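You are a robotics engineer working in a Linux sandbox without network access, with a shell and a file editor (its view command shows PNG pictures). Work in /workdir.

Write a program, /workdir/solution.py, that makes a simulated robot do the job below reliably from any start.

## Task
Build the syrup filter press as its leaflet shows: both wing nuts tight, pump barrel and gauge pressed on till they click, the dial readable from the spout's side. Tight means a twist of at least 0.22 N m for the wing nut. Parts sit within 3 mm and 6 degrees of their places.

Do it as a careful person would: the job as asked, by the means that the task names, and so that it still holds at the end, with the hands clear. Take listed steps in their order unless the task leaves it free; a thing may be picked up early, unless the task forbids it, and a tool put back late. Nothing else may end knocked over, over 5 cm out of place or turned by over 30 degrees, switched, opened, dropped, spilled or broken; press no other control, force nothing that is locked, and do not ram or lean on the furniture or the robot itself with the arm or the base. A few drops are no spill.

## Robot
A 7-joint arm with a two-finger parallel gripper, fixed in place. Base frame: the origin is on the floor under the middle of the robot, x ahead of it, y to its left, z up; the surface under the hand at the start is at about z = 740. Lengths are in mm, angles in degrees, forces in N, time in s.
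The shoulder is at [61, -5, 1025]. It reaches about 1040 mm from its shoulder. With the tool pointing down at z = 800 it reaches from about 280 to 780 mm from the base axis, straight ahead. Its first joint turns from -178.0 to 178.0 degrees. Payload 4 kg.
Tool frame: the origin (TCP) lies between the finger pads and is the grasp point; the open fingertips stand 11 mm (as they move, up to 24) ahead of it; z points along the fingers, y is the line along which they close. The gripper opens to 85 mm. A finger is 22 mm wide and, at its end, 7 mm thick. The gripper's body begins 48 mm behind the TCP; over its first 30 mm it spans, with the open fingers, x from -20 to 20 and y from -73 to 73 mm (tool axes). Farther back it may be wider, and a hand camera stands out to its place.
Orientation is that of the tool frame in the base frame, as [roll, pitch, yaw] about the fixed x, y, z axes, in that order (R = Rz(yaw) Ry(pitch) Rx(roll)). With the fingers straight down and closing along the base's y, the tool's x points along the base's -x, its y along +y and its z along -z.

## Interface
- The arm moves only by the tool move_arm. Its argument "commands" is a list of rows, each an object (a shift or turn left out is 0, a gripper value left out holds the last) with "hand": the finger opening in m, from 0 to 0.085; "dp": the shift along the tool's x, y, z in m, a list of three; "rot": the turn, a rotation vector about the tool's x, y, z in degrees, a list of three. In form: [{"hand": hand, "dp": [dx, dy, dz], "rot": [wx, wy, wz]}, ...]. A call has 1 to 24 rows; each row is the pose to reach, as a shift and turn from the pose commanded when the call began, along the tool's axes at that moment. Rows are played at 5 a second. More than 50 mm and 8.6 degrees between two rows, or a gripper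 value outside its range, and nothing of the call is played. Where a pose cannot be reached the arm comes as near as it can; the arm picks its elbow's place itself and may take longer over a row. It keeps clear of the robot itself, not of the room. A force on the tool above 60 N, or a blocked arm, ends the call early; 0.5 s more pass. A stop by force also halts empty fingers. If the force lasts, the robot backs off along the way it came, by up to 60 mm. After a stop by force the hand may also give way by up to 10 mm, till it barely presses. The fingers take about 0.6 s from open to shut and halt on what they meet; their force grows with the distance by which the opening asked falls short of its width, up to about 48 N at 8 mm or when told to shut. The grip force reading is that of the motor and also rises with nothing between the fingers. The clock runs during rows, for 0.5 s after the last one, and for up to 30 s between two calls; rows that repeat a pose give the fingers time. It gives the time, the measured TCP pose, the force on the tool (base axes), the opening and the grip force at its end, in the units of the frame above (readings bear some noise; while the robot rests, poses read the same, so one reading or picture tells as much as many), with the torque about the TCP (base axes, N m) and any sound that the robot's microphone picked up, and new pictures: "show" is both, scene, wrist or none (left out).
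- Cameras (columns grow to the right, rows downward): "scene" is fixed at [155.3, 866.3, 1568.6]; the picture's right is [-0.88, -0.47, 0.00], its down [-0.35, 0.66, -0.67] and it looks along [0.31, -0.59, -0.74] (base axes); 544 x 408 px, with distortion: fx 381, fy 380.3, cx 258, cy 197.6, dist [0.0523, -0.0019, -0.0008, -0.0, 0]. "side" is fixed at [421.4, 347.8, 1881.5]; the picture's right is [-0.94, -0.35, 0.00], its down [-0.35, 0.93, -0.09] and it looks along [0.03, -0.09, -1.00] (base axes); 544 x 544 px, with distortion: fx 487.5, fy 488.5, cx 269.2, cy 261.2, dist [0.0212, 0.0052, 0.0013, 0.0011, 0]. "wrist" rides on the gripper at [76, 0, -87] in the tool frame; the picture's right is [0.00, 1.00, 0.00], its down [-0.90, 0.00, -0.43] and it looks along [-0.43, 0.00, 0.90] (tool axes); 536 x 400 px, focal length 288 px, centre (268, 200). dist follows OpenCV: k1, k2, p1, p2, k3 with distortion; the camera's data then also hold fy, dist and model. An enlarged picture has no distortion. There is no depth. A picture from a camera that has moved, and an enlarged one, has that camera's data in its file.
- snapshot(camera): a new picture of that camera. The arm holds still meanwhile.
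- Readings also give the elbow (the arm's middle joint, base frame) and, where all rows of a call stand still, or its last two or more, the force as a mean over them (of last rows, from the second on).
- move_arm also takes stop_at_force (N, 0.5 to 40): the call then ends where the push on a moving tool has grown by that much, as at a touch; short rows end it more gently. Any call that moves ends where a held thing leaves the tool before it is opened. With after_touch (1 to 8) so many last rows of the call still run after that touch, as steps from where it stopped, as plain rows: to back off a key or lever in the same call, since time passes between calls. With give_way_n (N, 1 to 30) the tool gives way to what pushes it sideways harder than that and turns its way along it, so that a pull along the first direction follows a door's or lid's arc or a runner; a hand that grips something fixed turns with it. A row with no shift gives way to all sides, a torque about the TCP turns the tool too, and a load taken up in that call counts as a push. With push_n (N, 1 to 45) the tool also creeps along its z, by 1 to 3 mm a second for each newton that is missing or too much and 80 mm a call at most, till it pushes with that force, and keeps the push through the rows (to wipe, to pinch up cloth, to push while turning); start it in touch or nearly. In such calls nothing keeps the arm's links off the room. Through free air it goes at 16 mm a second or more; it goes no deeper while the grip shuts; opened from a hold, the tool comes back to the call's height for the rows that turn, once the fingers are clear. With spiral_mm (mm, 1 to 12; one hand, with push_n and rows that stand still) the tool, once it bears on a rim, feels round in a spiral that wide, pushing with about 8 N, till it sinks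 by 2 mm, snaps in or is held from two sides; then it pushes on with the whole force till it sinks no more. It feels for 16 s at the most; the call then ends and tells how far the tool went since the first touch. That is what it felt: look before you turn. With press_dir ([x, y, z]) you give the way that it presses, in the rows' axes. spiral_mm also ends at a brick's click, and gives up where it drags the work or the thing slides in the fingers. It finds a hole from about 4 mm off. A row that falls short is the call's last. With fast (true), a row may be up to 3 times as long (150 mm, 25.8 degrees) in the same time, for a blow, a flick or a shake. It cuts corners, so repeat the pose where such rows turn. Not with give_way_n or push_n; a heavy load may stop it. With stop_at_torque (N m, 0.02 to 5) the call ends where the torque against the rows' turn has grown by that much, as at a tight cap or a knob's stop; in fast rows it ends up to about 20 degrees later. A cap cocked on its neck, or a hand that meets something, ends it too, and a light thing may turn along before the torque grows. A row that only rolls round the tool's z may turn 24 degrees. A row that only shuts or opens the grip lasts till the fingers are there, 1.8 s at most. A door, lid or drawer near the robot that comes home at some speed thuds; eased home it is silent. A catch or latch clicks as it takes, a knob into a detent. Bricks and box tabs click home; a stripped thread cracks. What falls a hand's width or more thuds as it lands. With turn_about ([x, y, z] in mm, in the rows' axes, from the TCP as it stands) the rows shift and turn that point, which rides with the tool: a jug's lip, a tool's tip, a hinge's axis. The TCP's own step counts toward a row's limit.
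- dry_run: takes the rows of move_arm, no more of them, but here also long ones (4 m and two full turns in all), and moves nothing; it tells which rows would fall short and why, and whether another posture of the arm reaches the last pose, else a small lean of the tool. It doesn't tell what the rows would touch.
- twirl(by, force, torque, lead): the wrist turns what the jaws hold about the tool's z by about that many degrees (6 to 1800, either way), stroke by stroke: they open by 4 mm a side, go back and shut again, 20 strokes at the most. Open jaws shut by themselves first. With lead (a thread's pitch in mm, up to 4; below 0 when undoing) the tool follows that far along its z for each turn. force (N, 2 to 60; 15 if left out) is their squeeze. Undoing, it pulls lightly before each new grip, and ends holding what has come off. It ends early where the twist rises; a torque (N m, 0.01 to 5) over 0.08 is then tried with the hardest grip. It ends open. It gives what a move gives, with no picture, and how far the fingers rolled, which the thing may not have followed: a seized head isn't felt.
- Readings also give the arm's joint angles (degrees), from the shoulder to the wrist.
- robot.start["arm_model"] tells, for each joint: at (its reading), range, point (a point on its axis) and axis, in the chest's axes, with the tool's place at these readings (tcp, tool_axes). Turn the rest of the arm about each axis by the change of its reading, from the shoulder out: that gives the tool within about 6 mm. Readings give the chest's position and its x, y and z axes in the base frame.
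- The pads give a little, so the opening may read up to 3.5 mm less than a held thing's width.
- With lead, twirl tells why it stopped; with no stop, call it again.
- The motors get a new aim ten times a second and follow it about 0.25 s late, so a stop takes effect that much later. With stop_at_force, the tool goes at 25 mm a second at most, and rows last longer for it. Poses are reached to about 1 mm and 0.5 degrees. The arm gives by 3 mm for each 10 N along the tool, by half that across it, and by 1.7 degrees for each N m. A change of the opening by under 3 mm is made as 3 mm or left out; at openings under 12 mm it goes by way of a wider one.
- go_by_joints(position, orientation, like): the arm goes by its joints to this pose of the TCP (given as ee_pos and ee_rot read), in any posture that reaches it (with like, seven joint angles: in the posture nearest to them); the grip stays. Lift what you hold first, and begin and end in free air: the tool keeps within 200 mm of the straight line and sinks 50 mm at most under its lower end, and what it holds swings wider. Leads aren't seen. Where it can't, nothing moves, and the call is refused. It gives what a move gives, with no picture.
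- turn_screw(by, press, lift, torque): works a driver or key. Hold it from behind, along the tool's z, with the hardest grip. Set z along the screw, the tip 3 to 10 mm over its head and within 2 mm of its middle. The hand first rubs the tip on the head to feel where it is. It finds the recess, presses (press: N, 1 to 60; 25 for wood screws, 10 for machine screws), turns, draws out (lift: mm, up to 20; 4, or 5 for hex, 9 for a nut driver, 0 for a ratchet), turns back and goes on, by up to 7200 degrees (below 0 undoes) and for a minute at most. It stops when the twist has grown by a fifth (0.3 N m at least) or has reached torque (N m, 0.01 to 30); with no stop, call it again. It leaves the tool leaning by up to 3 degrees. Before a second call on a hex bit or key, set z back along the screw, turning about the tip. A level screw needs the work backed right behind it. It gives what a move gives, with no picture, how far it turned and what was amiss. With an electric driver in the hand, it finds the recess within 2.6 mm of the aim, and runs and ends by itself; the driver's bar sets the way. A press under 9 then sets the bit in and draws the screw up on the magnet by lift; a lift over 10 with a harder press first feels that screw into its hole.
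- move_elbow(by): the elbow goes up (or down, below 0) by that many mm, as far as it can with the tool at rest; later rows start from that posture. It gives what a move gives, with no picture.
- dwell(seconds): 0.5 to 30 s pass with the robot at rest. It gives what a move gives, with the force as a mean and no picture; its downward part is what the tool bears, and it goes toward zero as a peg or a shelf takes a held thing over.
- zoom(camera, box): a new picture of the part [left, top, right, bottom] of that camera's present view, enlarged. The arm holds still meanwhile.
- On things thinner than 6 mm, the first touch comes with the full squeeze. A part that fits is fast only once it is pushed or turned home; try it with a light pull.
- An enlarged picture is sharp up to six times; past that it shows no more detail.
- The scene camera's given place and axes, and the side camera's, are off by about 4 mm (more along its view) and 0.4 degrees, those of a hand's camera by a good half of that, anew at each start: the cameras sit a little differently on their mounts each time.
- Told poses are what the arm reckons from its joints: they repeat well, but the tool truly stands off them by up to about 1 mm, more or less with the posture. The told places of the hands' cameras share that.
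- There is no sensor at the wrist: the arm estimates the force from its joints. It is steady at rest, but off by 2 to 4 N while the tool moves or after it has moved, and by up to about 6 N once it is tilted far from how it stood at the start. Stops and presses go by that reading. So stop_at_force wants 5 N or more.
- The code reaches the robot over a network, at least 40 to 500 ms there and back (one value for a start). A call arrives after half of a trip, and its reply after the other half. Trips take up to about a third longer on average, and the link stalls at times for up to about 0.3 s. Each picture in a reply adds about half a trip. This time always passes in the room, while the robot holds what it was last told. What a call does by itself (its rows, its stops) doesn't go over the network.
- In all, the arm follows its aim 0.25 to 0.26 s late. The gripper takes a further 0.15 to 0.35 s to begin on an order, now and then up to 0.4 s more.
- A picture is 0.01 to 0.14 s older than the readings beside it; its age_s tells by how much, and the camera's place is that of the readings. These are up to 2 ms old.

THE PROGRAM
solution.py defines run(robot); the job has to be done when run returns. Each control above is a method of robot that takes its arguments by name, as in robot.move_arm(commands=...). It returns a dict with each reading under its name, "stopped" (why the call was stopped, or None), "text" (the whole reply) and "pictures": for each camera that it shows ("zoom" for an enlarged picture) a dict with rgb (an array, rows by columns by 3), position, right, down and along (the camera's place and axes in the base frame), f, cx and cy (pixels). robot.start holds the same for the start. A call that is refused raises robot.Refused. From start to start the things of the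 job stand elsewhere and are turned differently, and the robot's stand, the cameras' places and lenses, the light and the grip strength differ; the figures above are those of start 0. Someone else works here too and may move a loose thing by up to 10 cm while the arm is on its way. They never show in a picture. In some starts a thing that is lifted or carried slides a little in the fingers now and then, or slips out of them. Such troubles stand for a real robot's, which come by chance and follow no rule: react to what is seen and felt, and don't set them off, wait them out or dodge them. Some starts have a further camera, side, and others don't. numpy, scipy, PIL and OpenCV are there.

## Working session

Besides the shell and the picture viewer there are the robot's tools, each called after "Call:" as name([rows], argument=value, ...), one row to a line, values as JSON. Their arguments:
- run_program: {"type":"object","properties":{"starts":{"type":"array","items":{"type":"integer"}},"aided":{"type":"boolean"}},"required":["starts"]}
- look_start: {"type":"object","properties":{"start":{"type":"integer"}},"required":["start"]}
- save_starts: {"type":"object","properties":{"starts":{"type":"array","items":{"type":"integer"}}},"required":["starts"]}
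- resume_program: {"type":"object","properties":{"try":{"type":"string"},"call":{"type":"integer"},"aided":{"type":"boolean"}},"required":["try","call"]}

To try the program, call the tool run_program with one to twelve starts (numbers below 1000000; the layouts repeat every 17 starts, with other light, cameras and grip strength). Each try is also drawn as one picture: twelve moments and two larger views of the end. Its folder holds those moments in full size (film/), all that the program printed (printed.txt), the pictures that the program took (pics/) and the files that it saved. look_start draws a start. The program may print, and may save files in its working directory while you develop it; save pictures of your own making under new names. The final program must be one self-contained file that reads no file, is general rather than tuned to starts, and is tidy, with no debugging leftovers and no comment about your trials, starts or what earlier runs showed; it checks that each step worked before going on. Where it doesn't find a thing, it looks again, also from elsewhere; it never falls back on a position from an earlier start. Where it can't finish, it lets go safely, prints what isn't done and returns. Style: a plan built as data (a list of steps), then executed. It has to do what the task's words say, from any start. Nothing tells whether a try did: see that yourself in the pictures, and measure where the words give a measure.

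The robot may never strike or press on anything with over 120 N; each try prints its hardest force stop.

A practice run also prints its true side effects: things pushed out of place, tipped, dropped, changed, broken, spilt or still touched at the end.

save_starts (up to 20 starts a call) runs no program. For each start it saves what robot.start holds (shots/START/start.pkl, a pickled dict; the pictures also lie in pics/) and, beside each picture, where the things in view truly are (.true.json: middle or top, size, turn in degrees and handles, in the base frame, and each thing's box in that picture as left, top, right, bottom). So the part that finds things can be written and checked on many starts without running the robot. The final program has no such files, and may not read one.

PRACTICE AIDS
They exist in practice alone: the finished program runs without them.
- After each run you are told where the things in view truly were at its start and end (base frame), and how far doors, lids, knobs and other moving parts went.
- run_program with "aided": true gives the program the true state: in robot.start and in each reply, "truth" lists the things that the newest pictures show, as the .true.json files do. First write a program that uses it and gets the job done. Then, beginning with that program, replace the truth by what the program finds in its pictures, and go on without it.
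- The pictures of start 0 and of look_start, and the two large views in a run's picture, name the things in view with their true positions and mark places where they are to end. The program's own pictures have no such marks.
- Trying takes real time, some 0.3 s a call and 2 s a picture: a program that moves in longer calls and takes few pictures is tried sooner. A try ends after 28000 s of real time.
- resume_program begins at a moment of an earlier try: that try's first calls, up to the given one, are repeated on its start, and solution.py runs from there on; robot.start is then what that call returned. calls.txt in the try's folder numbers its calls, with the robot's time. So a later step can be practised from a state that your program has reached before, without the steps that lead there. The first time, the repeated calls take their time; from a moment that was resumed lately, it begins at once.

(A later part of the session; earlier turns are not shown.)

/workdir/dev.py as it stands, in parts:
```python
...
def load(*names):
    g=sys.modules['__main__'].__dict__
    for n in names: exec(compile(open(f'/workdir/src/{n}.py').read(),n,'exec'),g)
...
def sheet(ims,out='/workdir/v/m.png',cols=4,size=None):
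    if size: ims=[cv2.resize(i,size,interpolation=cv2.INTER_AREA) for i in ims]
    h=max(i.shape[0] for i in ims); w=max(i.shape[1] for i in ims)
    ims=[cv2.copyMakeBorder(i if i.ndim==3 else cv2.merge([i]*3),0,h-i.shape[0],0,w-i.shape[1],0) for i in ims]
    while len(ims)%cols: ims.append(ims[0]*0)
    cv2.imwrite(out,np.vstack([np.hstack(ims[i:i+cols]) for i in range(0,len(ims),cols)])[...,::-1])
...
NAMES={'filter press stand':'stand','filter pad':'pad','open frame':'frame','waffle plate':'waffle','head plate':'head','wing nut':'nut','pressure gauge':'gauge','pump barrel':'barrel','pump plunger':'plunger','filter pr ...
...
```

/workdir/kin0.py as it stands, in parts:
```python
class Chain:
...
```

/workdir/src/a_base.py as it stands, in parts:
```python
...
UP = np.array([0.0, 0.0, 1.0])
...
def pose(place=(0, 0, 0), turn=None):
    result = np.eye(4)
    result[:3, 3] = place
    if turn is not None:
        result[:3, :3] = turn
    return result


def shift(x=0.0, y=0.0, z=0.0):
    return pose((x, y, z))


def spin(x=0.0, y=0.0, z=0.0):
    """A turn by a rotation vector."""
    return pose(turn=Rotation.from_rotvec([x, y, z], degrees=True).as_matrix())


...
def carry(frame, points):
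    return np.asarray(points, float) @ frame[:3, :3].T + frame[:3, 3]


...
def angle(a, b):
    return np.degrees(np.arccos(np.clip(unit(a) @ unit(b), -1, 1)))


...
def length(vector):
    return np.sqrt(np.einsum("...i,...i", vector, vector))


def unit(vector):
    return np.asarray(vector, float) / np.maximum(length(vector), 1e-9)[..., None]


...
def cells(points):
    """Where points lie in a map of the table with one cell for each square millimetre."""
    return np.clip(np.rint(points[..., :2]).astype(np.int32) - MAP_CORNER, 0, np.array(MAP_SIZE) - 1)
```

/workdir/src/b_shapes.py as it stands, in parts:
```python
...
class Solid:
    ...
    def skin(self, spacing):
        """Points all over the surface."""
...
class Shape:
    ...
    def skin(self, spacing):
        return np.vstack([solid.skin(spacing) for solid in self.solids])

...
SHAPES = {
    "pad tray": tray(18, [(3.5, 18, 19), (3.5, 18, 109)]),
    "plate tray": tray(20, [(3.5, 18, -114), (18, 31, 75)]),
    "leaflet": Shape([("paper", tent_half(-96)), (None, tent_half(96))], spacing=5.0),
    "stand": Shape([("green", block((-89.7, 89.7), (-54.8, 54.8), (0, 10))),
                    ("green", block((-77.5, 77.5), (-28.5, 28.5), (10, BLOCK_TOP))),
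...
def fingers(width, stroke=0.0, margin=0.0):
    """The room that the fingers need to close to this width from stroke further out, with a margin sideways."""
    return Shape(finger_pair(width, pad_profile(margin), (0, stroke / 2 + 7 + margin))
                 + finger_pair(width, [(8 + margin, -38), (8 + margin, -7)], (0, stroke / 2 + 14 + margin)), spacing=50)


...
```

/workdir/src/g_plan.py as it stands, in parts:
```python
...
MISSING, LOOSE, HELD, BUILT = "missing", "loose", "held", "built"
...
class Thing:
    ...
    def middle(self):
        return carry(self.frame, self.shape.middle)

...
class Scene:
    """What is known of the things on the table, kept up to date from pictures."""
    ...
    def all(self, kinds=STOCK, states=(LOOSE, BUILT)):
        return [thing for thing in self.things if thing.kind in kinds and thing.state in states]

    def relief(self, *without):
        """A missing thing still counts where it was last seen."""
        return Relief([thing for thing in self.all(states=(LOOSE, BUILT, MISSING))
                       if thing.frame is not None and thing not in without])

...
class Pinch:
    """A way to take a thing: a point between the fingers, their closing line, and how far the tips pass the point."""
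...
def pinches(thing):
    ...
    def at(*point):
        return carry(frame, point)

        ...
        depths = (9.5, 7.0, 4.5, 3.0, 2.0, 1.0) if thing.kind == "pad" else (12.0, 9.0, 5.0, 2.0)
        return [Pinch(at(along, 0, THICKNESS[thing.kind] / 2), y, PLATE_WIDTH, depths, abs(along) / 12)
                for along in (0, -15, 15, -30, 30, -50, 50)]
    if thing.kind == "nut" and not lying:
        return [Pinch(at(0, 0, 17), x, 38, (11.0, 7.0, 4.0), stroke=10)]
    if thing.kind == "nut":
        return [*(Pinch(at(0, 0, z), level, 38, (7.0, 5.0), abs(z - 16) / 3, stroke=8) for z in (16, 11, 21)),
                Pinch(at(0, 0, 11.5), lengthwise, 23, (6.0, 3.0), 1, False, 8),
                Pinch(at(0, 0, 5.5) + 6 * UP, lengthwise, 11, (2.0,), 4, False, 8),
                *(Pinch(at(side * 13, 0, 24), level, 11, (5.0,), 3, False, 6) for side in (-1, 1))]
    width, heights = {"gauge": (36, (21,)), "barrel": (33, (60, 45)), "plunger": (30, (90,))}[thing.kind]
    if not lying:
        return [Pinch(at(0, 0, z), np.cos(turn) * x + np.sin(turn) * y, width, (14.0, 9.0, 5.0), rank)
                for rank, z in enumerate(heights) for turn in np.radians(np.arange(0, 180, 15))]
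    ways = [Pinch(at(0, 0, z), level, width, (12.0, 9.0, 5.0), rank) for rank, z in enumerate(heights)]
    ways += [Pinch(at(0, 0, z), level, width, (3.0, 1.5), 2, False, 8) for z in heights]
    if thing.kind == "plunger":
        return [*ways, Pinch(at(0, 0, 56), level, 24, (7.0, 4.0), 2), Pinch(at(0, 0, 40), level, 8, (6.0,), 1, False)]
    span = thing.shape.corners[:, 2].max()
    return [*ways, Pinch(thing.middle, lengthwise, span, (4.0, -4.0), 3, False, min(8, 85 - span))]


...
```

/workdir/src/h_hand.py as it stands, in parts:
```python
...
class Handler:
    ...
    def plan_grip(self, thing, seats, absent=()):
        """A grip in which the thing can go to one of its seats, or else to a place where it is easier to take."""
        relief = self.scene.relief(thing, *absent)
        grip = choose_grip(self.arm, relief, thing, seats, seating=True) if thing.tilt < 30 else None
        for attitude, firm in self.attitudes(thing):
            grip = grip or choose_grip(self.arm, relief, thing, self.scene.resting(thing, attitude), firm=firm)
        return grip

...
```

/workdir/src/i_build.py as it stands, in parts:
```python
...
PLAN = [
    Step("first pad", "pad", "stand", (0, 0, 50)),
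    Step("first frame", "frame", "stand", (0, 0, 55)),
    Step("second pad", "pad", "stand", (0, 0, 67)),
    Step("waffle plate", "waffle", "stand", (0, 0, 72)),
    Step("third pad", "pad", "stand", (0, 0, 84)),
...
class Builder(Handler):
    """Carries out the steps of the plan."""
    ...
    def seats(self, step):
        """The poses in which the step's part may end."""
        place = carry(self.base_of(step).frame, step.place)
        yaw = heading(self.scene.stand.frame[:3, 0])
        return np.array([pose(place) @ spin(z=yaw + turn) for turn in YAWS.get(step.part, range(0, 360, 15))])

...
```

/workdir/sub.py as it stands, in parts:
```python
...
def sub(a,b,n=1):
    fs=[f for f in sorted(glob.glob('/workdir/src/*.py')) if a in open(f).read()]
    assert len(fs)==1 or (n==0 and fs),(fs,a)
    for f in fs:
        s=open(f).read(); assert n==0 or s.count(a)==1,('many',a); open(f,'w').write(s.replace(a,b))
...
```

```bash
cd /workdir; cat src/i_build.py; cat x_dev.py; cat sub.py blob.py lg.sh; cat t_plan.py
```

```text
# ---------------------------------------------------------------- building

@dataclass(eq=False)
class Step:
    """A part, what it goes on, its place in that thing's frame, and what is done to it once it is on."""
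    name: str
    part: str
    base: str
    place: tuple
    finish: tuple = ()


PLAN = [
    Step("first pad", "pad", "stand", (0, 0, 50)),
    Step("first frame", "frame", "stand", (0, 0, 55)),
    Step("second pad", "pad", "stand", (0, 0, 67)),
    Step("waffle plate", "waffle", "stand", (0, 0, 72)),
    Step("third pad", "pad", "stand", (0, 0, 84)),
    Step("second frame", "frame", "stand", (0, 0, 89)),
    Step("fourth pad", "pad", "stand", (0, 0, 101)),
    Step("head plate", "head", "stand", (0, 0, 106)),
    Step("first wing nut", "nut", "stand", (ROD_X, 0, 121), ("screw_down",)),
    Step("second wing nut", "nut", "stand", (-ROD_X, 0, 121), ("screw_down", "tighten_nuts")),
    Step("gauge", "gauge", "head", (GAUGE_X, 0, 15), ("press_home",)),
    Step("pump barrel", "barrel", "head", (PUMP_X, 0, 15), ("press_home",)),
    Step("plunger", "plunger", "barrel", (0, 0, 12)),
]

# How each kind of part may be turned in its place, and how far above that place it may rest before it is finished.
YAWS = {"pad": (0, 180), "frame": (0, 180), "waffle": (0, 180), "head": (0,), "gauge": (0,)}
REST = {"nut": 7.0, "gauge": 2.5, "barrel": 2.5}
# The height of the guide that a base offers: the rods, the nipples, the barrel's mouth.
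GUIDE_TOP = {"stand": ROD_TOP, "head": 27.3, "barrel": 80.0}
KEY_TWIST = 0.42  # N m; well above the 0.22 that make a wing nut tight, as the reading is coarse
TRIES = 6
STAND_DOUBT = [3, 3, 1, 0.2, 0.2, 2]


class Builder(Handler):
    """Carries out the steps of the plan."""

    def __init__(self, robot):
        super().__init__(robot)
        self.parts = {}

    def prepare(self):
        arm = self.arm
        arm.grip(85)
        self.go(shift(z=max(0, TABLE + 400 - arm.tool[2, 3])) @ arm.tool)
        if not arm.calibrate():
            self.go(arm.tool @ spin(z=30))
            arm.calibrate()
        log("mount", arm.mount[:3, 3], turn_of(arm.mount))
        self.survey(SURVEYS[0])

    def perform(self, step):
        """Does the step, from whatever state an earlier try at it has left."""
        if self.scene.stand.state == MISSING:
            self.locate(self.scene.stand)
        if step not in self.parts:
            spare = [thing for thing in self.scene.things if thing.kind == step.part and thing not in self.parts.values()]
            self.parts[step] = max(spare, key=self.urgency)
        for begun, thing in self.parts.items():
            if thing.state != BUILT:
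                self.put(begun)
        for action in step.finish:
            getattr(self, action)(step)

    def urgency(self, thing):
        """Of like parts, one that leans on something goes first; a missing one goes last."""
        if thing.state == MISSING:
            return -np.inf
        return (thing.tilt if thing.kind in PLATES else -thing.tilt) - length(thing.middle - self.scene.stand.middle) / 200

    def base_of(self, step):
        return next(thing for thing in self.scene.things if thing.kind == step.base)

    def seats(self, step):
        """The poses in which the step's part may end."""
        place = carry(self.base_of(step).frame, step.place)
        yaw = heading(self.scene.stand.frame[:3, 0])
        return np.array([pose(place) @ spin(z=yaw + turn) for turn in YAWS.get(step.part, range(0, 360, 15))])

    def nearest_seat(self, step, frame):
        return min(self.seats(step), key=lambda seat: apart(seat, frame)[1])

    def sits(self, step, rest=0.0):
        """Whether the step's part was last seen in its place, or at most by rest above it."""
        thing = self.parts[step]
        seat = self.nearest_seat(step, thing.frame)
        x, y, z = (thing.frame - seat)[:3, 3]
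        turn = apart(seat, thing.frame)[1] if step.part in YAWS else thing.tilt
        log("sits", step.name, np.array([x, y, z]), turn, thing.tilt)
        return np.hypot(x, y) < 4 and -4 < z < rest + 4 and turn < (4.5 if step.part in YAWS else 8)

    # putting a part on

    def put(self, step):
        """Brings the part to its place, by way of the table if it has to be stood up first."""
        thing = self.parts[step]
        for _ in range(8):
            if not self.held:
                picture = self.locate(thing)
                if thing.kind == "gauge":
                    thing.frame = dial_up(thing.frame, picture)
                if self.sits(step, REST.get(step.part, 0)):
                    thing.frame = self.nearest_seat(step, thing.frame) if step.part in PLATES else levelled(thing.frame)
                    thing.state = BUILT
                    return
                if not self.take(thing, picture, self.seats(step)):
                    self.make_room(thing)
            ready = self.held is thing and self.pinch.firm
            seat = self.choose_goal(self.seats(step), seating=True) if ready else None
            if seat is None:
                self.set_down()
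            else:
                self.put_on(step, seat)
        raise Trouble(f"the {step.name} does not stay in its place")

    def either_side(self, tool, offsets):
        """The tool pose shifted each way by the first of the offsets that is within reach; the nearer side first."""
        sides = []
        for way in (-1, 1):
            options = np.array([tool @ shift(y=way * offset) for offset in offsets])
            sides += list(options[np.isfinite(strain(self.arm.chain, options)[1])][:1])
        return sorted(sides or [tool], key=lambda side: apart(side, self.arm.tool)[0])

    def put_on(self, step, seat):
        """Lines the held part up with its guide, slides it down and lets go."""
        scene, base, entry = self.scene, self.base_of(step), GUIDE_TOP[step.base] - step.place[2]
        hover = shift(z=entry + 24) @ seat @ inverse(self.in_hand)
        pictures, close_ups = [], []
        for side in self.either_side(hover, (135, 110, 85) if step.part in PLATES else (70, 40)):
            self.travel(side)
            pictures.append(self.snap(scene.stand))
            close_ups += [self.snap(base)] if base is not scene.stand else []
        scene.measure(scene.stand, pictures, STAND_DOUBT)
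        if close_ups:
            scene.measure(base, close_ups, [1, 1, 1, 0.3, 0.3, 1])
        seat = self.nearest_seat(step, seat)
        self.travel(shift(z=entry + 20) @ seat @ inverse(self.in_hand))
        if not self.measure_held():
            self.set_down()
            return
        for height in (12, 6, 3):
            self.bring(shift(z=entry + height) @ seat, stride=5, stop_at_force=10)
        log("over", (self.held.frame - seat)[:3, 3] - [0, 0, entry], turn_of(self.held.frame @ inverse(seat)), self.arm.force)
        self.slide_down(seat, 10 if step.part in PLATES else REST.get(step.part, 0) + 2)
        self.let_go()
        self.go(above(self.arm.tool, 12), above(self.arm.tool, 70), stride=12)

    def slide_down(self, seat, slack):
        """Lowers the held part till it is within slack of the seat; where it catches, the hand feels its way."""
        arm, seat = self.arm, seat.copy()
        for _ in range(4):
            stopped = self.bring(shift(z=-3) @ seat, stride=4, stop_at_force=12)
            log("slide", why(stopped), (self.held.frame - seat)[:3, 3], arm.force)
            if (self.held.frame - seat)[2, 3] < slack:
                return
            reply = arm.push(12, spiral_mm=3, press_dir=list(-arm.tool[2, :3]))
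            log("spiral", reply["stopped"][18:50], (arm.tool @ self.in_hand - seat)[:3, 3], arm.force)
            seat[:2, 3] = (arm.tool @ self.in_hand)[:2, 3]
        raise Trouble(f"the {self.held.kind} does not slide down")

    # finishing

    def look_again(self, step):
        """Draws the hand up and measures the stand and the step's part."""
        scene, thing = self.scene, self.parts[step]
        self.go(above(self.arm.tool, 15), stride=8)
        self.go(shift(z=thing.corners[:, 2].max() + 75 - self.arm.tool[2, 3]) @ self.arm.tool)
        scene.measure(scene.stand, [self.snap(scene.stand)], STAND_DOUBT)
        turns = range(0, 180, 15) if step.part == "nut" else (0,)
        scene.measure(thing, [self.snap(thing, 12)], [0.7, 0.7, 3, 1, 1, 8], turns)

    def straddle(self, step, turn, opening, tips):
        """Lowers the open fingers round the nut, their line at turn to its wings, till the tips are that high on it."""
        arm, nut = self.arm, self.parts[step]
        place = [*self.seats(step)[0, :2, 3], nut.frame[2, 3] + tips + fingertip(opening)]
        tools = np.array([downward(place, heading(nut.frame[:3, 1]) + turn + half) for half in (0, 180)])
        joints, cost = strain(arm.chain, tools)
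        tool = tools[np.argmin(cost + np.abs(joints[:, 6] - 80) / 50)]  # the last joint needs room to turn
        arm.opening = opening
        self.travel(above(tool, 45))
        self.go(above(tool, 25))
        stopped = arm.move(tool, stride=3, stop_at_force=8)
        log("straddle", why(stopped), (arm.tool - tool)[:3, 3], arm.joints[6])
        if apart(arm.tool, tool)[0] > 2.5:
            raise Trouble("the fingers did not get round the wing nut")

    def screw_down(self, step):
        """Spins the nut down its rod till it bears on the head plate."""
        for _ in range(8):
            self.straddle(step, 0, 48, 10)
            stopped = self.arm.call("twirl", by=1800, force=25, torque=0.3, lead=1.25)["stopped"]
            log("twirl", stopped, self.arm.reading.get("fingers rolled"), self.arm.joints[6], self.arm.width)
            self.arm.grip(max(self.arm.width, 48))
            self.look_again(step)
            if self.sits(step) and stopped:
                return
        raise Trouble(f"the {step.name} does not screw down")

    def tighten_nuts(self, _):
        for step in self.parts:
            if step.part == "nut" and not any(self.tighten(step) for _ in range(6)):
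                raise Trouble(f"the {step.name} does not get tight")

    def tighten(self, step):
        """Turns the nut by one stroke with the fingers as a key against its wings; returns whether it is tight."""
        arm = self.arm
        self.straddle(step, 90, 21, 6)
        start, twists = arm.tool, [0.0]
        for turn in range(28, 120, 3):
            arm.move(start @ spin(z=turn))
            twists.append(arm.reading["wrist_torque"][2])
            if min(twists[-2:]) > KEY_TWIST:
                break
        log("key", turn, np.array(twists) * 10)
        arm.grip(32)
        self.look_again(step)
        return min(twists[-2:]) > KEY_TWIST and self.sits(step)

    def press_home(self, step):
        """Presses on the part's rim with the fingertips, harder and harder, till it clicks."""
        arm, thing = self.arm, self.parts[step]
        arm.opening = 23
        top = [*self.seats(step)[0, :2, 3], thing.corners[:, 2].max() + fingertip(23)]
        yaw = heading(self.scene.stand.frame[:3, 0])
        tool = shift(z=-15) @ self.easiest([shift(z=15) @ downward(top, yaw + half) for half in (0, 180)], 0.0, (0,))[0]
        self.travel(shift(z=25) @ tool)
        self.go(shift(z=8) @ tool)
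        stopped = arm.move(shift(z=-5) @ tool, stride=2, stop_at_force=6)
        log("touch", why(stopped), (arm.tool - tool)[:3, 3], arm.force)
        clicked = False
        for force in range(10, 50, 5):
            reply = arm.push(force)
            log("push", force, (arm.tool - tool)[:3, 3], arm.force)
            clicked = bool(reply.get("heard"))
            if clicked:
                break
        self.go(shift(z=20) @ tool, stride=8)
        arm.grip(60)
        self.look_again(step)
        if not (clicked and self.sits(step)):
            raise Trouble(f"the {step.name} did not click home")

    def leave(self):
        """Puts down whatever is still held and takes the hand well away from everything."""
        self.recover()
        if self.held:
            self.set_down()
        self.travel(self.raised(self.arm.tool, TABLE + 320)[0])


def attempt(builder, action, *arguments):
    """Tries the action till it works; returns what went wrong last if it never does."""
    problem = None
    for _ in range(TRIES):
        try:
            if problem:
                builder.recover()
            action(*arguments)
            return None
        except (Trouble, builder.arm.robot.Refused) as trouble:
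            problem = trouble
            log("TROUBLE", trouble)
    return problem


def run(robot):
    builder = Builder(robot)
    dev_start(builder)
    problem, left = attempt(builder, builder.prepare), list(PLAN)
    while left and not problem:
        log("=====", left[0].name)
        problem = attempt(builder, builder.perform, left[0])
        if not problem:
            left.pop(0)
            checkpoint(builder, len(PLAN) - len(left))
    attempt(builder, builder.leave)
    if problem:
        print(f"Stopped, as {problem}. Not done: {', '.join(step.name for step in left)}.")
    else:
        print("The filter press is built.")
import pickle as _pk, time as _tm
_B=[None]
def log(*a):
    def f(x):
        if isinstance(x,np.ndarray): return '['+' '.join('%.1f'%v for v in x.ravel())+']'
        if isinstance(x,(float,np.floating)): return '%.2f'%x
        return str(x)
    open('log.txt','a').write('%5.0f '%(_B[0].arm.reading['clock'] if _B[0] else 0)+' '.join(map(f,a))+'\n')
_N=[0]
def _name(s): return next((k for k,v in SHAPES.items() if v is s),'')
def _pack(picture):
    return dict(png=cv2.imencode('.jpg',picture.rgb,[1,96,cv2.IMWRITE_JPEG_SAMPLING_FACTOR,cv2.IMWRITE_JPEG_SAMPLING_FACTOR_444])[1],f=picture.f,centre=picture.centre,camera=picture.camera,tool=picture.hand[0][1] if picture.hand else np.eye(4),width=_B[0].arm.width,hue=_B[0].arm.hue,
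       screens=[(_name(s),F,m) for s,F,m in picture.screens if _name(s)])
def keep(picture,shape,frame):
    _N[0]+=1
    _pk.dump(dict(_pack(picture),kind=_name(shape),frame=frame,clock=_B[0].arm.reading['clock']),open('k%03d.pkl'%_N[0],'wb'))
    with open('log.txt','rb+') as f: f.seek(-1,2); f.write(b' k%d\n'%_N[0])
def keep_all(pictures,scene):
    _N[0]+=1
    _pk.dump(dict(pics=[_pack(p) for p in pictures],things=[(t.kind,t.frame,t.state) for t in scene.things]),open('s%03d.pkl'%_N[0],'wb')); log('stock s%d'%_N[0],[t.kind for t in scene.things if t.state==MISSING])
_CALLS=[0]
_call=Arm.call
def _counted(self,control,**a):
    r=_call(self,control,**a); _CALLS[0]+=1
    if r.get('heard'): log('   HEARD',r.get('heard'))
    s=r.get('stopped')
    if s and why(s)!='TOUCH' and control!='twirl' and 'spiral_mm' not in a: log('   STOP',control,s[:150])
    return r
Arm.call=_counted
def why(s): return 'TOUCH' if s and 'as much as was asked' in s else s
def dev_start(b): _B[0]=b
def checkpoint(h,name):
    a=h.arm; th=h.scene.things
    st=dict(things=[(t.kind,t.frame,t.state) for t in th],mount=a.mount,hue=a.hue,opening=a.opening,reading={k:v for k,v in a.reading.items() if k not in('pictures','truth','text','arm_model')},
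        view=dict(shape=a.view.rgb.shape,f=a.view.f,cx=a.view.centre[0]+.5,cy=a.view.centre[1]+.5),chain=a.chain.__dict__,held=th.index(h.held) if h.held else None,in_hand=h.in_hand,pinch=h.pinch.__dict__ if h.pinch else None,calls=_CALLS[0],
        parts={PLAN.index(s):th.index(t) for s,t in h.parts.items()},extra={k:v for k,v in h.__dict__.items() if k not in('arm','scene','held','pinch','in_hand','parts')})
    _pk.dump(st,open('cp_%s.pkl'%name,'wb')); log('CHECKPOINT',name,'call',_CALLS[0],'cpu %.0f'%_tm.process_time())
def restore(robot,blob):
    import zlib,base64
    st=_pk.loads(zlib.decompress(base64.b64decode(blob)))
    _init=Arm.__init__; Arm.__init__=lambda s,r:None; h=Builder(robot); Arm.__init__=_init; a=h.arm; _B[0]=h
    a.robot=robot; a.reading=dict(st['reading']); a.reading.update(robot.start); a.chain=Chain.__new__(Chain); a.chain.__dict__=st['chain']; a.opening=st['opening']; a.mount=st['mount']; a.hue=st['hue']; a.aim=a.tool
    a.view=Picture(dict(st['view'],rgb=np.zeros(st['view']['shape'],'u1')),np.eye(4))
    th=h.scene.things
    for t,(k,F,s) in zip(th,st['things']): t.frame,t.state=F,s
    h.held=None if st['held'] is None else th[st['held']]; h.in_hand=st['in_hand']; h.pinch=Pinch(**st['pinch']) if st['pinch'] else None; _CALLS[0]=st['calls']
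    h.parts={PLAN[i]:th[j] for i,j in st['parts'].items()}
    return h
import glob
def sub(a,b,n=1):
    fs=[f for f in sorted(glob.glob('/workdir/src/*.py')) if a in open(f).read()]
    assert len(fs)==1 or (n==0 and fs),(fs,a)
    for f in fs:
        s=open(f).read(); assert n==0 or s.count(a)==1,('many',a); open(f,'w').write(s.replace(a,b))
def cut(a,z,b):
    """replace from a up to (not including) z"""
    fs=[f for f in sorted(glob.glob('/workdir/src/*.py')) if a in open(f).read()]; assert len(fs)==1,(fs,a)
    s=open(fs[0]).read(); assert s.count(a)==1,('many',a); i=s.index(a); j=s.index(z,i+1) if z else len(s); open(fs[0],'w').write(s[:i]+b+s[j:])
import sys,zlib,base64,pickle
b=open(sys.argv[1],'rb').read(); print('BLOB=%r'%base64.b64encode(zlib.compress(b)).decode()); print('resume at call',pickle.loads(b)['calls'],file=sys.stderr)
#!/bin/bash
# lg.sh RUN : short digest of each start's log
for d in runs/$1_*; do echo "## $d $(tail -1 $d/log.txt | cut -c1-6)s $(head -c 150 $d/printed.txt | tr '\n' ' ')"; awk '/=====/{s=$3" "$4} /TROUBLE|HEARD|spiral/{print substr($0,1,130) " @" s}' $d/log.txt | head -${2:-12}; done
from dev import *
load('a_base','b_shapes','c_kin','d_pic','g_plan')
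import json
def world(i):
    seen={}
    for f in glob.glob(f'shots/{i}/pics/*.true.json'):
        for t in json.load(open(f))['things']: seen[(t['name'],tuple(t['centre']))]=t
    out=[]
    for t in seen.values():
        k={'press plate tray':'plate tray','filter pad tray':'pad tray'}.get(t['name'],NAMES[t['name']])
        out.append(Thing(k,pose(t['centre'])@spin(z=t['yaw'])@spin(x=90 if t['tilt']>60 else 0)@pose(-SHAPES[k].middle)))
        if k=='frame' and t['tilt']>2: out[-1].frame[2,3]=max(out[-1].frame[2,3],760)
    pads=[t for t in out if t.kind=='pad']
    if not any(t.kind=='pad tray' for t in out):
        c=np.mean([t.middle for t in pads],0); R=pads[0].frame[:3,:3]
        out.append(Thing('pad tray',pose([c[0],c[1],740],R)@spin(z=-90)@shift(y=42)))
    return out,Chain(pickle.load(open(f'shots/{i}/start.pkl','rb')))
def lean(T): return np.degrees(np.arctan2(T[2,0],-T[2,2]))
if __name__=='__main__':
  for i in range(17):
    W,K=world(i); S=[t for t in W if t.kind=='stand'][0].frame; z=50; s=''; t0=time.time()
    for k in ['pad','frame','pad','waffle','pad','frame','pad','head','nut','nut','gauge','barrel','plunger']:
        c=[t for t in W if t.kind==k and t.seat is None]
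        if not c: s+=' %s:-'%k[:2]; continue
        t=c[0]
        if k in PLATES: seat=shift(z=z); z+=THICKNESS[k]; yaws=[0] if k=='head' else [0,180]
        elif k=='nut': seat=shift(66*(1 if len(c)>1 else -1),0,138); yaws=range(0,360,30)
        elif k=='gauge': seat=shift(22,0,z); yaws=[0]
        else: seat=shift(-22,0,z+(0 if k=='barrel' else 15)); yaws=range(0,360,30)
        R=Relief([u for u in W if u is not t],740)
        m=choose_move(K,R,t,[S@seat@spin(z=y) for y in yaws],4)
        if m: s+=' %s:%d/%d'%(k[:2],round(lean(t.frame@m.hold)),round(lean(m.goal@m.hold)))+('@%d'%carry(inverse(t.frame),m.pinch.point)[0] if k in PLATES and m.pinch.cost else '')
        else: s+=' %s:NONE'%k[:2]
        t.seat=seat; t.frame=S@seat
    print(i,s.replace(':0/0',''),'%.0fs'%(time.time()-t0))
```

```bash
cd /workdir; cat dev.py; cat kv.py; ls runs; tail -30 runs/015_start0/log.txt | cut -c1-200
```

```text
import glob,pickle,sys,time
import numpy as np, cv2
np.set_printoptions(precision=2,suppress=True,linewidth=170)
def load(*names):
    g=sys.modules['__main__'].__dict__
    for n in names: exec(compile(open(f'/workdir/src/{n}.py').read(),n,'exec'),g)
def datasets():
    out={}
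    for f in sorted(glob.glob('/workdir/runs/00[67]_*/data.pkl')):
        out[int(f.split('start')[1].split('/')[0])]=f
    return dict(sorted(out.items()))
def data(f):
    d=pickle.load(open(f,'rb'))
    for p in d['pics']: p['rgb']=cv2.imdecode(p['png'],1)
    return d
def sheet(ims,out='/workdir/v/m.png',cols=4,size=None):
    if size: ims=[cv2.resize(i,size,interpolation=cv2.INTER_AREA) for i in ims]
    h=max(i.shape[0] for i in ims); w=max(i.shape[1] for i in ims)
    ims=[cv2.copyMakeBorder(i if i.ndim==3 else cv2.merge([i]*3),0,h-i.shape[0],0,w-i.shape[1],0) for i in ims]
    while len(ims)%cols: ims.append(ims[0]*0)
    cv2.imwrite(out,np.vstack([np.hstack(ims[i:i+cols]) for i in range(0,len(ims),cols)])[...,::-1])
def rect(p,O,X,Y,w,h,s):
    u,v=np.meshgrid((np.arange(int(w*s))/s-w/2),(h/2-np.arange(int(h*s))/s))
    P=np.array(O)+u[...,None]*np.array(X)+v[...,None]*np.array(Y)
    q=(P-p['position'])@np.array([p['right'],p['down'],p['along']]).T
    im=cv2.remap(p['rgb'],(p['cx']-.5+p['f']*q[...,0]/q[...,2]).astype('f4'),(p['cy']-.5+p['f']*q[...,1]/q[...,2]).astype('f4'),cv2.INTER_CUBIC)
    for x in np.arange(-(w//10)*5,w/2,5):
        for y in np.arange(-(h//10)*5,h/2,5):
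            cv2.circle(im,(int((x+w/2)*s),int((h/2-y)*s)),2 if x%10==0 and y%10==0 else 1,(0,0,255) if x and y else (255,0,0),-1)
    return im
NAMES={'filter press stand':'stand','filter pad':'pad','open frame':'frame','waffle plate':'waffle','head plate':'head','wing nut':'nut','pressure gauge':'gauge','pump barrel':'barrel','pump plunger':'plunger','filter press leaflet':'leaflet','press plate tray':'tray','filter pad tray':'tray'}
def G(): return sys.modules['__main__']
def truepose(t):
    g=G(); k=NAMES[t['name']]
    R=g.spin(z=t['yaw'])@g.spin(x=90 if t['tilt']>60 else 0)
    return g.pose(t['centre'])@R@g.pose(-g.SHAPES[k].middle)
def overlay(pic,items,crop=None,scale=1):
    g=G(); im=cv2.resize(pic.rgb,None,fx=scale,fy=scale,interpolation=cv2.INTER_CUBIC); allp=[]
    for shape,frame,col in items:
        pts,_,_=shape.outline(g.carry(g.inverse(frame),pic.camera[:3,3])); pts=g.carry(frame,pts); pts=pts[pic.shows(pts)]
        px=(pic.project(pts)[0]+.5)*scale-.5; allp.append(px)
        for u,v in px: cv2.circle(im,(int(round(u*8)),int(round(v*8))),5,col,-1,cv2.LINE_AA,3)
    if crop:
        px=np.vstack(allp)
        if len(px):
            a=np.maximum(px.min(0)-crop,0).astype(int); b=(px.max(0)+crop).astype(int); im=im[a[1]:b[1],a[0]:b[0]]
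    return im
def unpack(d):
    g=G(); w=round(d['width'])
    p=g.Picture(dict(rgb=cv2.imdecode(d['png'],1),f=d['f'],cx=d['centre'][0]+.5,cy=d['centre'][1]+.5),d['camera'],[(g.fingers(w),d['tool'],1.0),(g.hand(w,True),d['tool'],2.0)])
    p.screens=p.hand+[(g.SHAPES[k],F,m) for k,F,m in d['screens']]; p.balance(d["hue"][-2:])
    return p
def kept(f):
    d=pickle.load(open(f,'rb')); return unpack(d),d
def show(files,cols=3,size=None,pads=False,raw=False):
    g=G(); ims=[]
    for f in files:
        p,d=kept(f); im=overlay(p,[(g.SHAPES[d['kind']],d['frame'],(255,0,0))] if d['kind'] and not raw else [])
        if pads: p.screens=[]; p.rgb=im; im=overlay(p,[(g.finger_pads(d['width']),d['tool'],(0,255,0))])
        cv2.putText(im,f[-8:-4],(4,16),0,.55,(0,0,255),2); ims.append(im)
    sheet(ims,cols=cols,size=size)
def told(p,C=np.eye(4)):
    g=G(); return g.Picture(p,g.pose(p['position'],g.Rotation.from_matrix(np.transpose([p['right'],p['down'],p['along']])).as_matrix())@C)
def draw_all(pics,things,cols=5,size=(400,298),out='/workdir/v/m.png'):
    g=G(); ims=[]
    for p in pics:
        sc=p.screens; p.screens=[]; im=overlay(p,[(t.shape,t.frame,(255,0,255) if 'tray' in t.kind else (0,0,255) if t.kind=='leaflet' else (255,0,0)) for t in things]); p.screens=sc
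        for t in things:
            px,z=p.project(t.middle)
            if z>0 and np.abs(px).max()<1000: cv2.putText(im,t.kind,(int(px[0])-20,int(px[1])),0,.6,(0,255,255),2)
        ims.append(im)
    sheet(ims,cols=cols,size=size,out=out)
from dev import *
load('a_base','b_shapes','c_kin','d_pic','e_find','g_plan')
# kv.py run n n n ... [p] [cN] [sN] ; a survey: kv.py run S12
a=sys.argv[1:]; run=sorted(glob.glob('runs/*'+a[0]))[-1]
cols=[int(x[1:]) for x in a if x[0]=='c' and x[1:].isdigit()]; s=[int(x[1:]) for x in a[1:] if x[0]=='s' and x[1:].isdigit()]
if a[1][0]=='S':
    d=pickle.load(open('%s/s%03d.pkl'%(run,int(a[1][1:])),'rb')); pics=[unpack(p) for p in d['pics']]
    draw_all(pics[0::2]+pics[1::2],[Thing(*t) for t in d['things'] if t[2] in('loose','built')])
else: show(['%s/k%03d.pkl'%(run,int(x)) for x in a[1:] if x.isdigit()],cols=cols[0] if cols else 3,size=(s[0],s[0]*400//536) if s else None,pads='p' in a,raw='r' in a)
002_start0
003_start0
004_start0
005_start0
006_start0
006_start13
006_start3
006_start6
007_start1
007_start10
007_start11
007_start14
007_start15
007_start3
007_start5
007_start7
007_start8
007_start9
008_start1
008_start5
009_start3
009_start5
010_start5
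011_start5
012_start5
013_start5
014_start0
014_start1
015_start0
015_start1
015_start2
015_start3
 1182 twirl the twist at the wrist rose to the torque asked for axes: [[1.0, 0.0, 0.0], [0.0, 1.0, 0.0], [0.0, 0.0, 1.0]] fingers rolled: 10.0 strokes: 2 stopped: the twist at the wrist rose to the to
 1185 measure stand 0.69 [0.4 -0.4 0.2] [-0.0 0.0 0.1] k149
 1185 measure nut 0.26 [0.3 -0.4 -1.1] [-0.5 -0.1 -9.3] k150
 1185 sits first wing nut [0.6 -0.4 -0.9] 0.53 0.53
 1185 CHECKPOINT 9 call 773 cpu 212
 1185 ===== second wing nut
 1194 search nut 0.64 [586.1 605.8 754.3] 91.16 k151 k152
 1194   tray 0.30 [0.9 0.6 0.1]
 1194 sits second wing nut [111.0 387.6 -107.2] 91.16 91.16
 1194 TROUBLE there is no room to take the nut
 1206 search nut 0.62 [585.9 605.5 754.5] 91.19 k153 k154
 1206   tray 0.31 [0.1 -0.6 0.2]
 1206 sits second wing nut [110.8 387.3 -107.1] 91.19 91.19
 1206 TROUBLE there is no room to take the nut
 1218 search nut 0.57 [585.7 605.5 755.0] 90.93 k155 k156
 1218   tray 0.33 [-0.0 -0.3 0.2]
 1218 sits second wing nut [110.6 387.3 -106.6] 90.93 90.93
 1218 TROUBLE there is no room to take the nut
 1229 search nut 0.60 [585.5 605.3 755.0] 91.00 k157 k158
 1229   tray 0.33 [0.0 -0.3 0.2]
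 1229 sits second wing nut [110.4 387.1 -106.5] 91.00 91.00
 1229 TROUBLE there is no room to take the nut
 1242 search nut 0.60 [585.6 605.2 754.8] 91.30 k159 k160
 1242   tray 0.34 [-0.0 -0.2 0.1]
 1242 sits second wing nut [110.5 387.1 -106.7] 91.30 91.30
 1242 TROUBLE there is no room to take the nut
 1254 search nut 0.59 [585.6 605.5 754.7] 90.79 k161 k162
 1254   tray 0.31 [-0.0 0.1 0.2]
 1254 sits second wing nut [110.5 387.4 -106.8] 90.79 90.79
 1254 TROUBLE there is no room to take the nut
```

```bash
cd /workdir; export OMP_NUM_THREADS=1; python3 kv.py 015_start0 151 152 r c2; python3 - <<'E'
import json,glob
for i in range(17):
    seen={}
    for f in glob.glob(f'shots/{i}/pics/*.true.json'):
        for t in json.load(open(f))['things']: seen[(t['name'],tuple(t['centre']))]=t
    print(i,[(t['centre'],t['yaw'],t['tilt']) for t in seen.values() if t['name']=='wing nut'],[(t['centre'][:2],t['yaw']) for t in seen.values() if 'tray' in t['name']])
E
```

```text
0 [([576.0, 612.0, 755.0], -111.0, 90), ([558.0, 405.0, 757.0], -90.0, 0)] [([430.0, -61.0], -83.0)]
1 [([526.0, 481.0, 755.0], -95.0, 90), ([510.0, 328.0, 755.0], 122.0, 90)] [([420.0, -105.0], -90.0)]
2 [([575.0, 498.0, 755.0], -49.0, 90), ([558.0, 355.0, 757.0], -90.0, 0)] [([418.0, -114.0], -91.0)]
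3 [([253.0, 795.0, 749.0], 29.0, 90), ([285.0, 646.0, 757.0], -45.0, 0)] [([145.0, 661.0], -45.0)]
4 [([234.0, 808.0, 749.0], 57.0, 90), ([285.0, 646.0, 757.0], -45.0, 0)] [([541.0, 254.0], -43.0)]
5 [([227.0, 670.0, 755.0], 31.0, 90), ([289.0, 563.0, 757.0], -50.0, 0)] [([151.0, 590.0], -50.0)]
6 [([565.0, 399.0, 755.0], 106.0, 90), ([558.0, 230.0, 755.0], 32.0, 90)] [([472.0, -218.0], -90.0)]
7 [([171.0, 761.0, 750.0], -140.0, 92), ([148.0, 678.0, 755.0], 118.0, 90)] [([74.0, 661.0], -45.0)]
8 [([161.0, 733.0, 755.0], 29.0, 90), ([214.0, 646.0, 757.0], -45.0, 0)] [([74.0, 661.0], -45.0)]
9 [([161.0, 694.0, 755.0], 160.0, 90), ([312.0, 553.0, 755.0], 16.0, 90)] [([145.0, 590.0], -45.0)]
10 [([645.0, 466.0, 749.0], 142.0, 90), ([558.0, 355.0, 757.0], -90.0, 0)] [([465.0, -107.0], -90.0)]
11 [([523.0, 514.0, 755.0], 104.0, 90), ([503.0, 438.0, 755.0], -86.0, 90)] [([420.0, 515.0], -90.0)]
12 [([647.0, 510.0, 749.0], -57.0, 90), ([564.0, 372.0, 755.0], -67.0, 90)] [([429.0, -68.0], -92.0)]
13 [([697.0, 492.0, 749.0], -167.0, 90), ([608.0, 355.0, 757.0], -90.0, 0)] [([469.0, -107.0], -87.0)]
14 [([619.0, 489.0, 755.0], 139.0, 90), ([608.0, 355.0, 757.0], -90.0, 0)] [([520.0, -105.0], -90.0)]
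15 [([266.0, 719.0, 749.0], 145.0, 90), ([285.0, 575.0, 757.0], -45.0, 0)] [([548.0, 187.0], -45.0)]
16 [([561.0, 447.0, 755.0], 125.0, 90), ([560.0, 313.0, 755.0], 73.0, 90)] [([449.0, -210.0], -89.0)]
```

View /workdir/v/m.png

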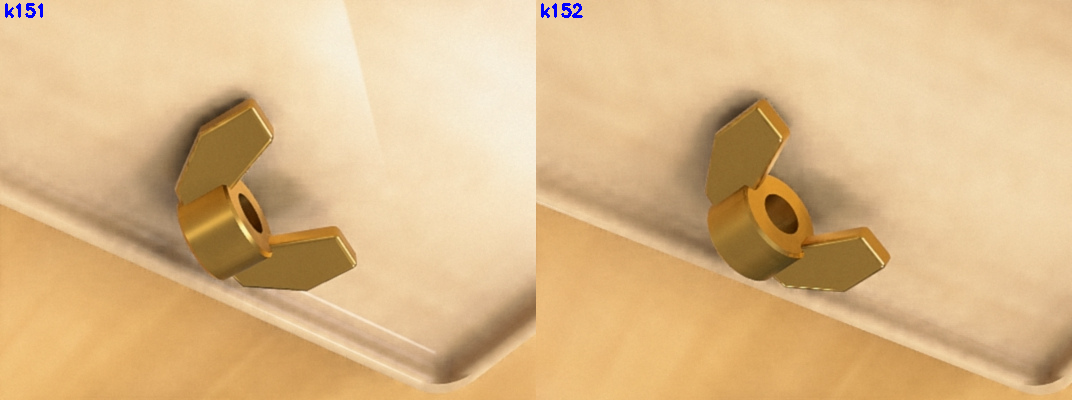

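```bash
cd /workdir; export OMP_NUM_THREADS=1; cat > t_plan.py <<'E'
from dev import *
load('a_base','b_shapes','c_kin','d_pic','e_find','f_arm','g_plan','h_hand','i_build')
import json
def log(*a): pass
def keep(*a): pass
class FakeArm: pass
def world(i):
    seen={}
    for f in glob.glob(f'shots/{i}/pics/*.true.json'):
        for t in json.load(open(f))['things']: seen[(t['name'],tuple(t['centre']))]=t
    out=[]
    for t in seen.values():
        k={'press plate tray':'plate tray','filter pad tray':'pad tray'}.get(t['name'],NAMES[t['name']])
        out.append(Thing(k,pose(t['centre'])@spin(z=t['yaw'])@spin(x=90 if t['tilt']>60 else 0)@pose(-SHAPES[k].middle),LOOSE))
        if k=='frame' and t['tilt']>2: out[-1].frame[2,3]=max(out[-1].frame[2,3],760)
    pads=[t for t in out if t.kind=='pad']
    if not any(t.kind=='pad tray' for t in out):
        c=np.mean([t.middle for t in pads],0); R=pads[0].frame[:3,:3]
        best=None
        for turn in (90,-90):
            T=pose([c[0],c[1],740],R)@spin(z=turn)@shift(y=42)
            d=min(length((t.middle-carry(T,(0,88,0)))[:2]) for t in out if t.kind=='nut')
            if best is None or d<best[0]: best=d,T
        out.append(Thing('pad tray',best[1],LOOSE))
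    st=pickle.load(open(f'shots/{i}/start.pkl','rb'))
    b=Builder.__new__(Builder); b.scene=Scene(); b.held=b.pinch=b.in_hand=None; b.parts={}
    for t in b.scene.things:
        c=[u for u in out if u.kind==t.kind]
        if c: t.frame,t.state=c[0].frame,LOOSE; out.remove(c[0])
    b.arm=FakeArm(); b.arm.chain=Chain(st); b.arm.joints=np.array(st['joint angles'])
    return b
def desc(b,t,g):
    if g is None: return 'NONE'
    p,h=g; T=t.frame@h
    return 'w%d%s/%d'%(p.width,'' if p.firm else '*',angle(T[:3,2],-UP))
if __name__=='__main__':
  rnd=np.random.default_rng(0); N=int(sys.argv[1]); 
  for i in ([int(x) for x in sys.argv[2:]] or range(17)):
    b=world(i); s=''; t0=time.time()
    for step in PLAN[:8]:
        c=[t for t in b.scene.all((step.part,),(LOOSE,))]
        if c: c[0].frame,c[0].state=b.seats(step)[0],BUILT
    for t in b.scene.all(('nut','barrel','gauge','plunger'),(LOOSE,)):
        if t.tilt<30: continue
        F=t.frame; s+=' | %s r%d'%(t.kind,length(t.middle[:2]-[60,0]))
        for n in range(N):
            t.frame=shift(*rnd.normal(size=3)*[1,1,.3]*(n>0))@F
            s+=' '+desc(b,t,b.plan_grip(t,()))
        t.frame=F
    print(i,s,'%.0fs'%(time.time()-t0),flush=True)
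E
(python3 t_plan.py 3 0 1 2 3 4 5 6 7 > /tmp/p1.txt &  python3 t_plan.py 3 8 9 10 11 12 13 14 15 16 > /tmp/p2.txt; wait); cat /tmp/p1.txt /tmp/p2.txt
```

```text
0  | barrel r465 w33/29 w33/29 w33/29 | nut r800 NONE NONE NONE 4s
1  | barrel r530 w33/19 w33/19 w33/19 | nut r669 w38/0 w38/0 w38/34 | nut r556 w23*/0 w23*/0 w23*/0 6s
2  | barrel r467 w80*/0 w80*/0 w80*/0 | nut r716 w11*/0 w11*/0 w38/39 4s
3  | barrel r735 w80*/29 w33*/0 w33*/0 | nut r818 w23*/29 w23*/34 w38/29 6s
4  | barrel r734 NONE NONE NONE | nut r826 w23*/29 w23*/29 w23*/29 6s
5  | barrel r597 w33/34 w33/34 w33/34 | nut r690 w11*/0 w11*/0 w11*/0 4s
6  | nut r643 w38/0 w38/0 w38/0 | nut r548 w11*/0 w11*/0 w11*/0 5s
7  | barrel r649 w33/19 w33/19 w33/19 | nut r769 NONE NONE NONE | nut r683 w23*/0 w23*/0 w23*/0 6s
8  | barrel r658 w33/19 w33/19 w33/19 | nut r739 w11*/19 w11*/19 w11*/19 5s
9  | barrel r685 w33*/0 w33*/0 w33*/0 | nut r701 w23*/0 w23*/0 w23*/0 | nut r607 w11*/0 w11*/0 w11*/0 9s
10  | barrel r596 w80*/9 w80*/9 w33/50 | nut r747 w11*/29 w11*/19 w11*/19 5s
11  | barrel r396 w33/19 w33/19 w33/19 | nut r691 w38/0 w38/0 w38/0 | nut r622 w23*/0 w38/34 w23*/0 5s
12  | barrel r588 w33/45 w33/45 w33/39 | nut r777 w38/29 w38/29 w38/29 | nut r626 w23*/0 w23*/0 w11*/0 6s
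13  | barrel r511 w33/39 w33/19 w33/29 | nut r804 w23*/19 w23*/19 w23*/19 5s
14  | barrel r569 w33*/0 w33/19 w33/19 | nut r742 w11*/9 w11*/9 w11*/9 4s
15  | barrel r572 w33/59 w33/59 w33/50 | nut r747 w38/9 w38/9 w38/9 5s
16  | barrel r624 w33/19 w33/19 w33/19 | nut r671 w38/0 w38/0 w38/0 | nut r589 w38/19 w38/19 w38/19 6s
```

```bash
cd /workdir; export OMP_NUM_THREADS=1; cat > t_top.py <<'E'
exec(open('t_plan.py').read().split("if __name__")[0])
def top(b,t,half=90,s=3,tool=None,pinch=None):
    R=b.scene.relief().fine; c=cells(t.middle)
    h=R[c[0]-half:c[0]+half,c[1]-half:c[1]+half]
    im=cv2.applyColorMap(np.uint8(np.clip((h-738)*5,0,255)),cv2.COLORMAP_TURBO)[...,::-1]
    im=cv2.resize(im,None,fx=s,fy=s,interpolation=cv2.INTER_NEAREST).copy()
    d=unit(np.array([60,0])-t.middle[:2]); p=np.array([half*s]*2); q=(p+d[::-1]*half*s*.9).astype(int)
    cv2.line(im,tuple(((p+q)//2).tolist()),tuple(q.tolist()),(255,255,255),1)
    if tool is not None:
        P=carry(tool,fingers(pinch.width,pinch.stroke).skin(2)); P=P[P[:,2]<P[:,2].min()+8]
        for u in (P[:,:2]-t.middle[:2]+half)*s: cv2.circle(im,(int(u[1]),int(u[0])),1,(255,255,255),-1)
    return im
if __name__=='__main__':
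    ims=[]
    for a in sys.argv[1:]:
        i,k=a.split(':'); b=world(int(i)); t=max(b.scene.all((k,)),key=lambda t:(t.tilt>30,length(t.middle[:2])))
        for step in PLAN[:8]:
            c=[u for u in b.scene.all((step.part,),(LOOSE,))]
            if c: c[0].frame,c[0].state=b.seats(step)[0],BUILT
        g=b.plan_grip(t,())
        im=top(b,t,tool=g and t.frame@g[1],pinch=g and g[0]); cv2.putText(im,a+' '+desc(b,t,g),(4,16),0,.6,(255,255,255),2); ims.append(im)
    sheet(ims,cols=min(4,len(ims)),size=(360,360))
E
python3 t_top.py 0:nut 7:nut 4:barrel 3:barrel 4:nut 8:nut 10:nut 14:nut
```

```text
(no output)
```

View /workdir/v/m.png

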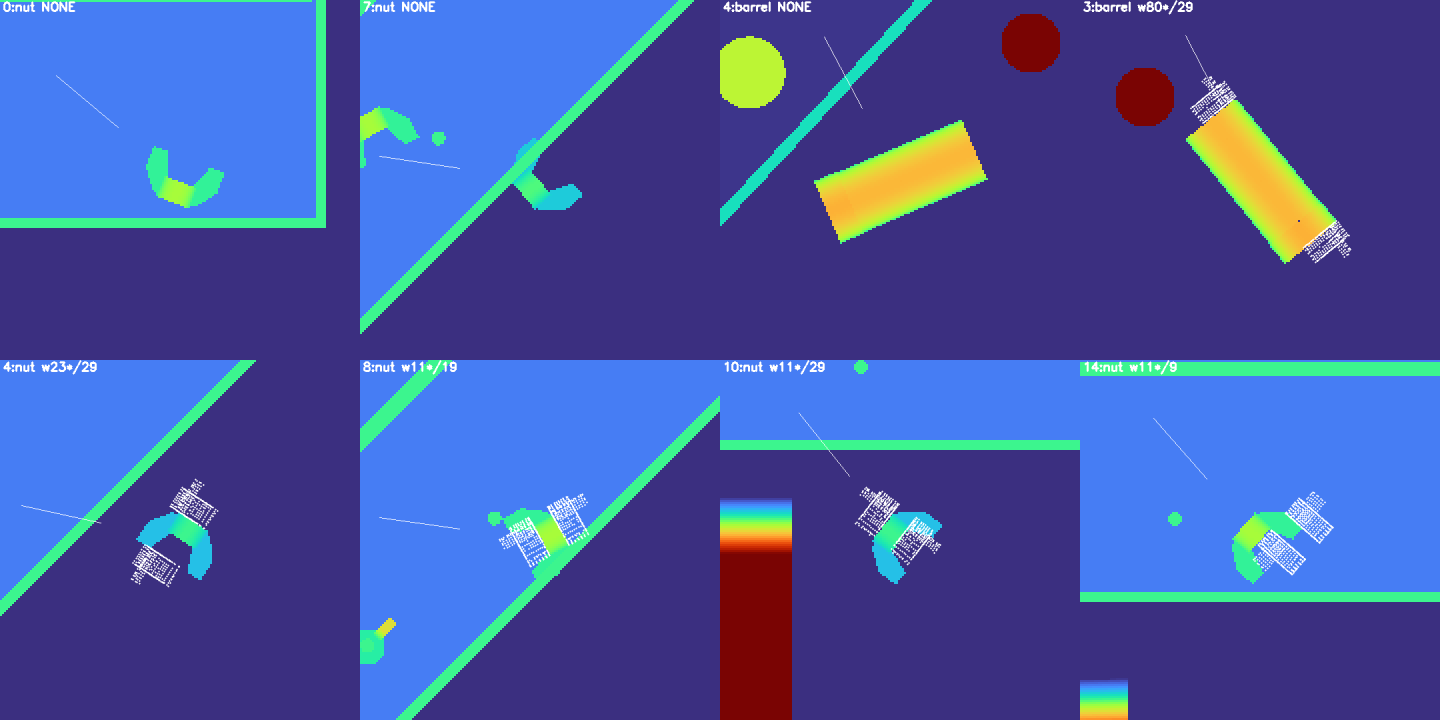

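```bash
cd /workdir; export OMP_NUM_THREADS=1; python3 - <<'E'
from sub import *
sub("""                Pinch(at(0, 0, 5.5) + 6 * UP, lengthwise, 11, (2.0,), 4, False, 8),
""","""                Pinch(at(0, 0, 5.5) + 6 * UP, lengthwise, 11, (2.0, 1.0, 0.0, -1.0), 4, False, 8),
""")
sub("""    ways += [Pinch(at(0, 0, z), level, width, (3.0, 1.5), 2, False, 8) for z in heights]
""","""    ways += [Pinch(at(0, 0, z), level, width, (3.0, 1.5), 2, False, 8) for z in heights]
    ways += [Pinch(at(0, 0, z), unit(level + slope * UP), width, (9.0, 5.0), 2 + rank)
             for rank, z in enumerate(heights) for slope in (-0.2, 0.2)]
""")
E
(python3 t_plan.py 5 0  3 > /tmp/p1.txt &  python3 t_plan.py 5 4 2 9 10 > /tmp/p2.txt; wait); cat /tmp/p1.txt /tmp/p2.txt
```

```text
0  | barrel r465 w33/22 w33/22 w33/22 w33/22 w33/22 | nut r800 w11*/19 w11*/19 w11*/19 w11*/19 w11*/19 8s
3  | barrel r735 w33/11 w33/11 w33*/0 w33*/0 w33/11 | nut r818 w23*/29 w38/29 w23*/34 w23*/34 w23*/29 11s
4  | barrel r734 w33/11 w33/11 w33/11 w33/11 w33/15 | nut r826 w23*/29 w23*/29 w23*/29 w23*/29 w23*/29 13s
2  | barrel r467 w80*/0 w80*/0 w80*/0 w80*/0 w80*/0 | nut r716 w11*/0 w11*/0 w11*/0 w11*/0 w11*/0 8s
9  | barrel r685 w33/11 w33/11 w33/11 w33*/0 w33*/0 | nut r701 w23*/0 w23*/0 w23*/0 w23*/0 w23*/0 | nut r607 w11*/0 w11*/0 w11*/0 w11*/0 w11*/0 15s
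10  | barrel r596 w80*/9 w33/50 w80*/9 w80*/9 w80*/9 | nut r747 w11*/29 w11*/19 w11*/19 w11*/19 w11*/29 9s
```

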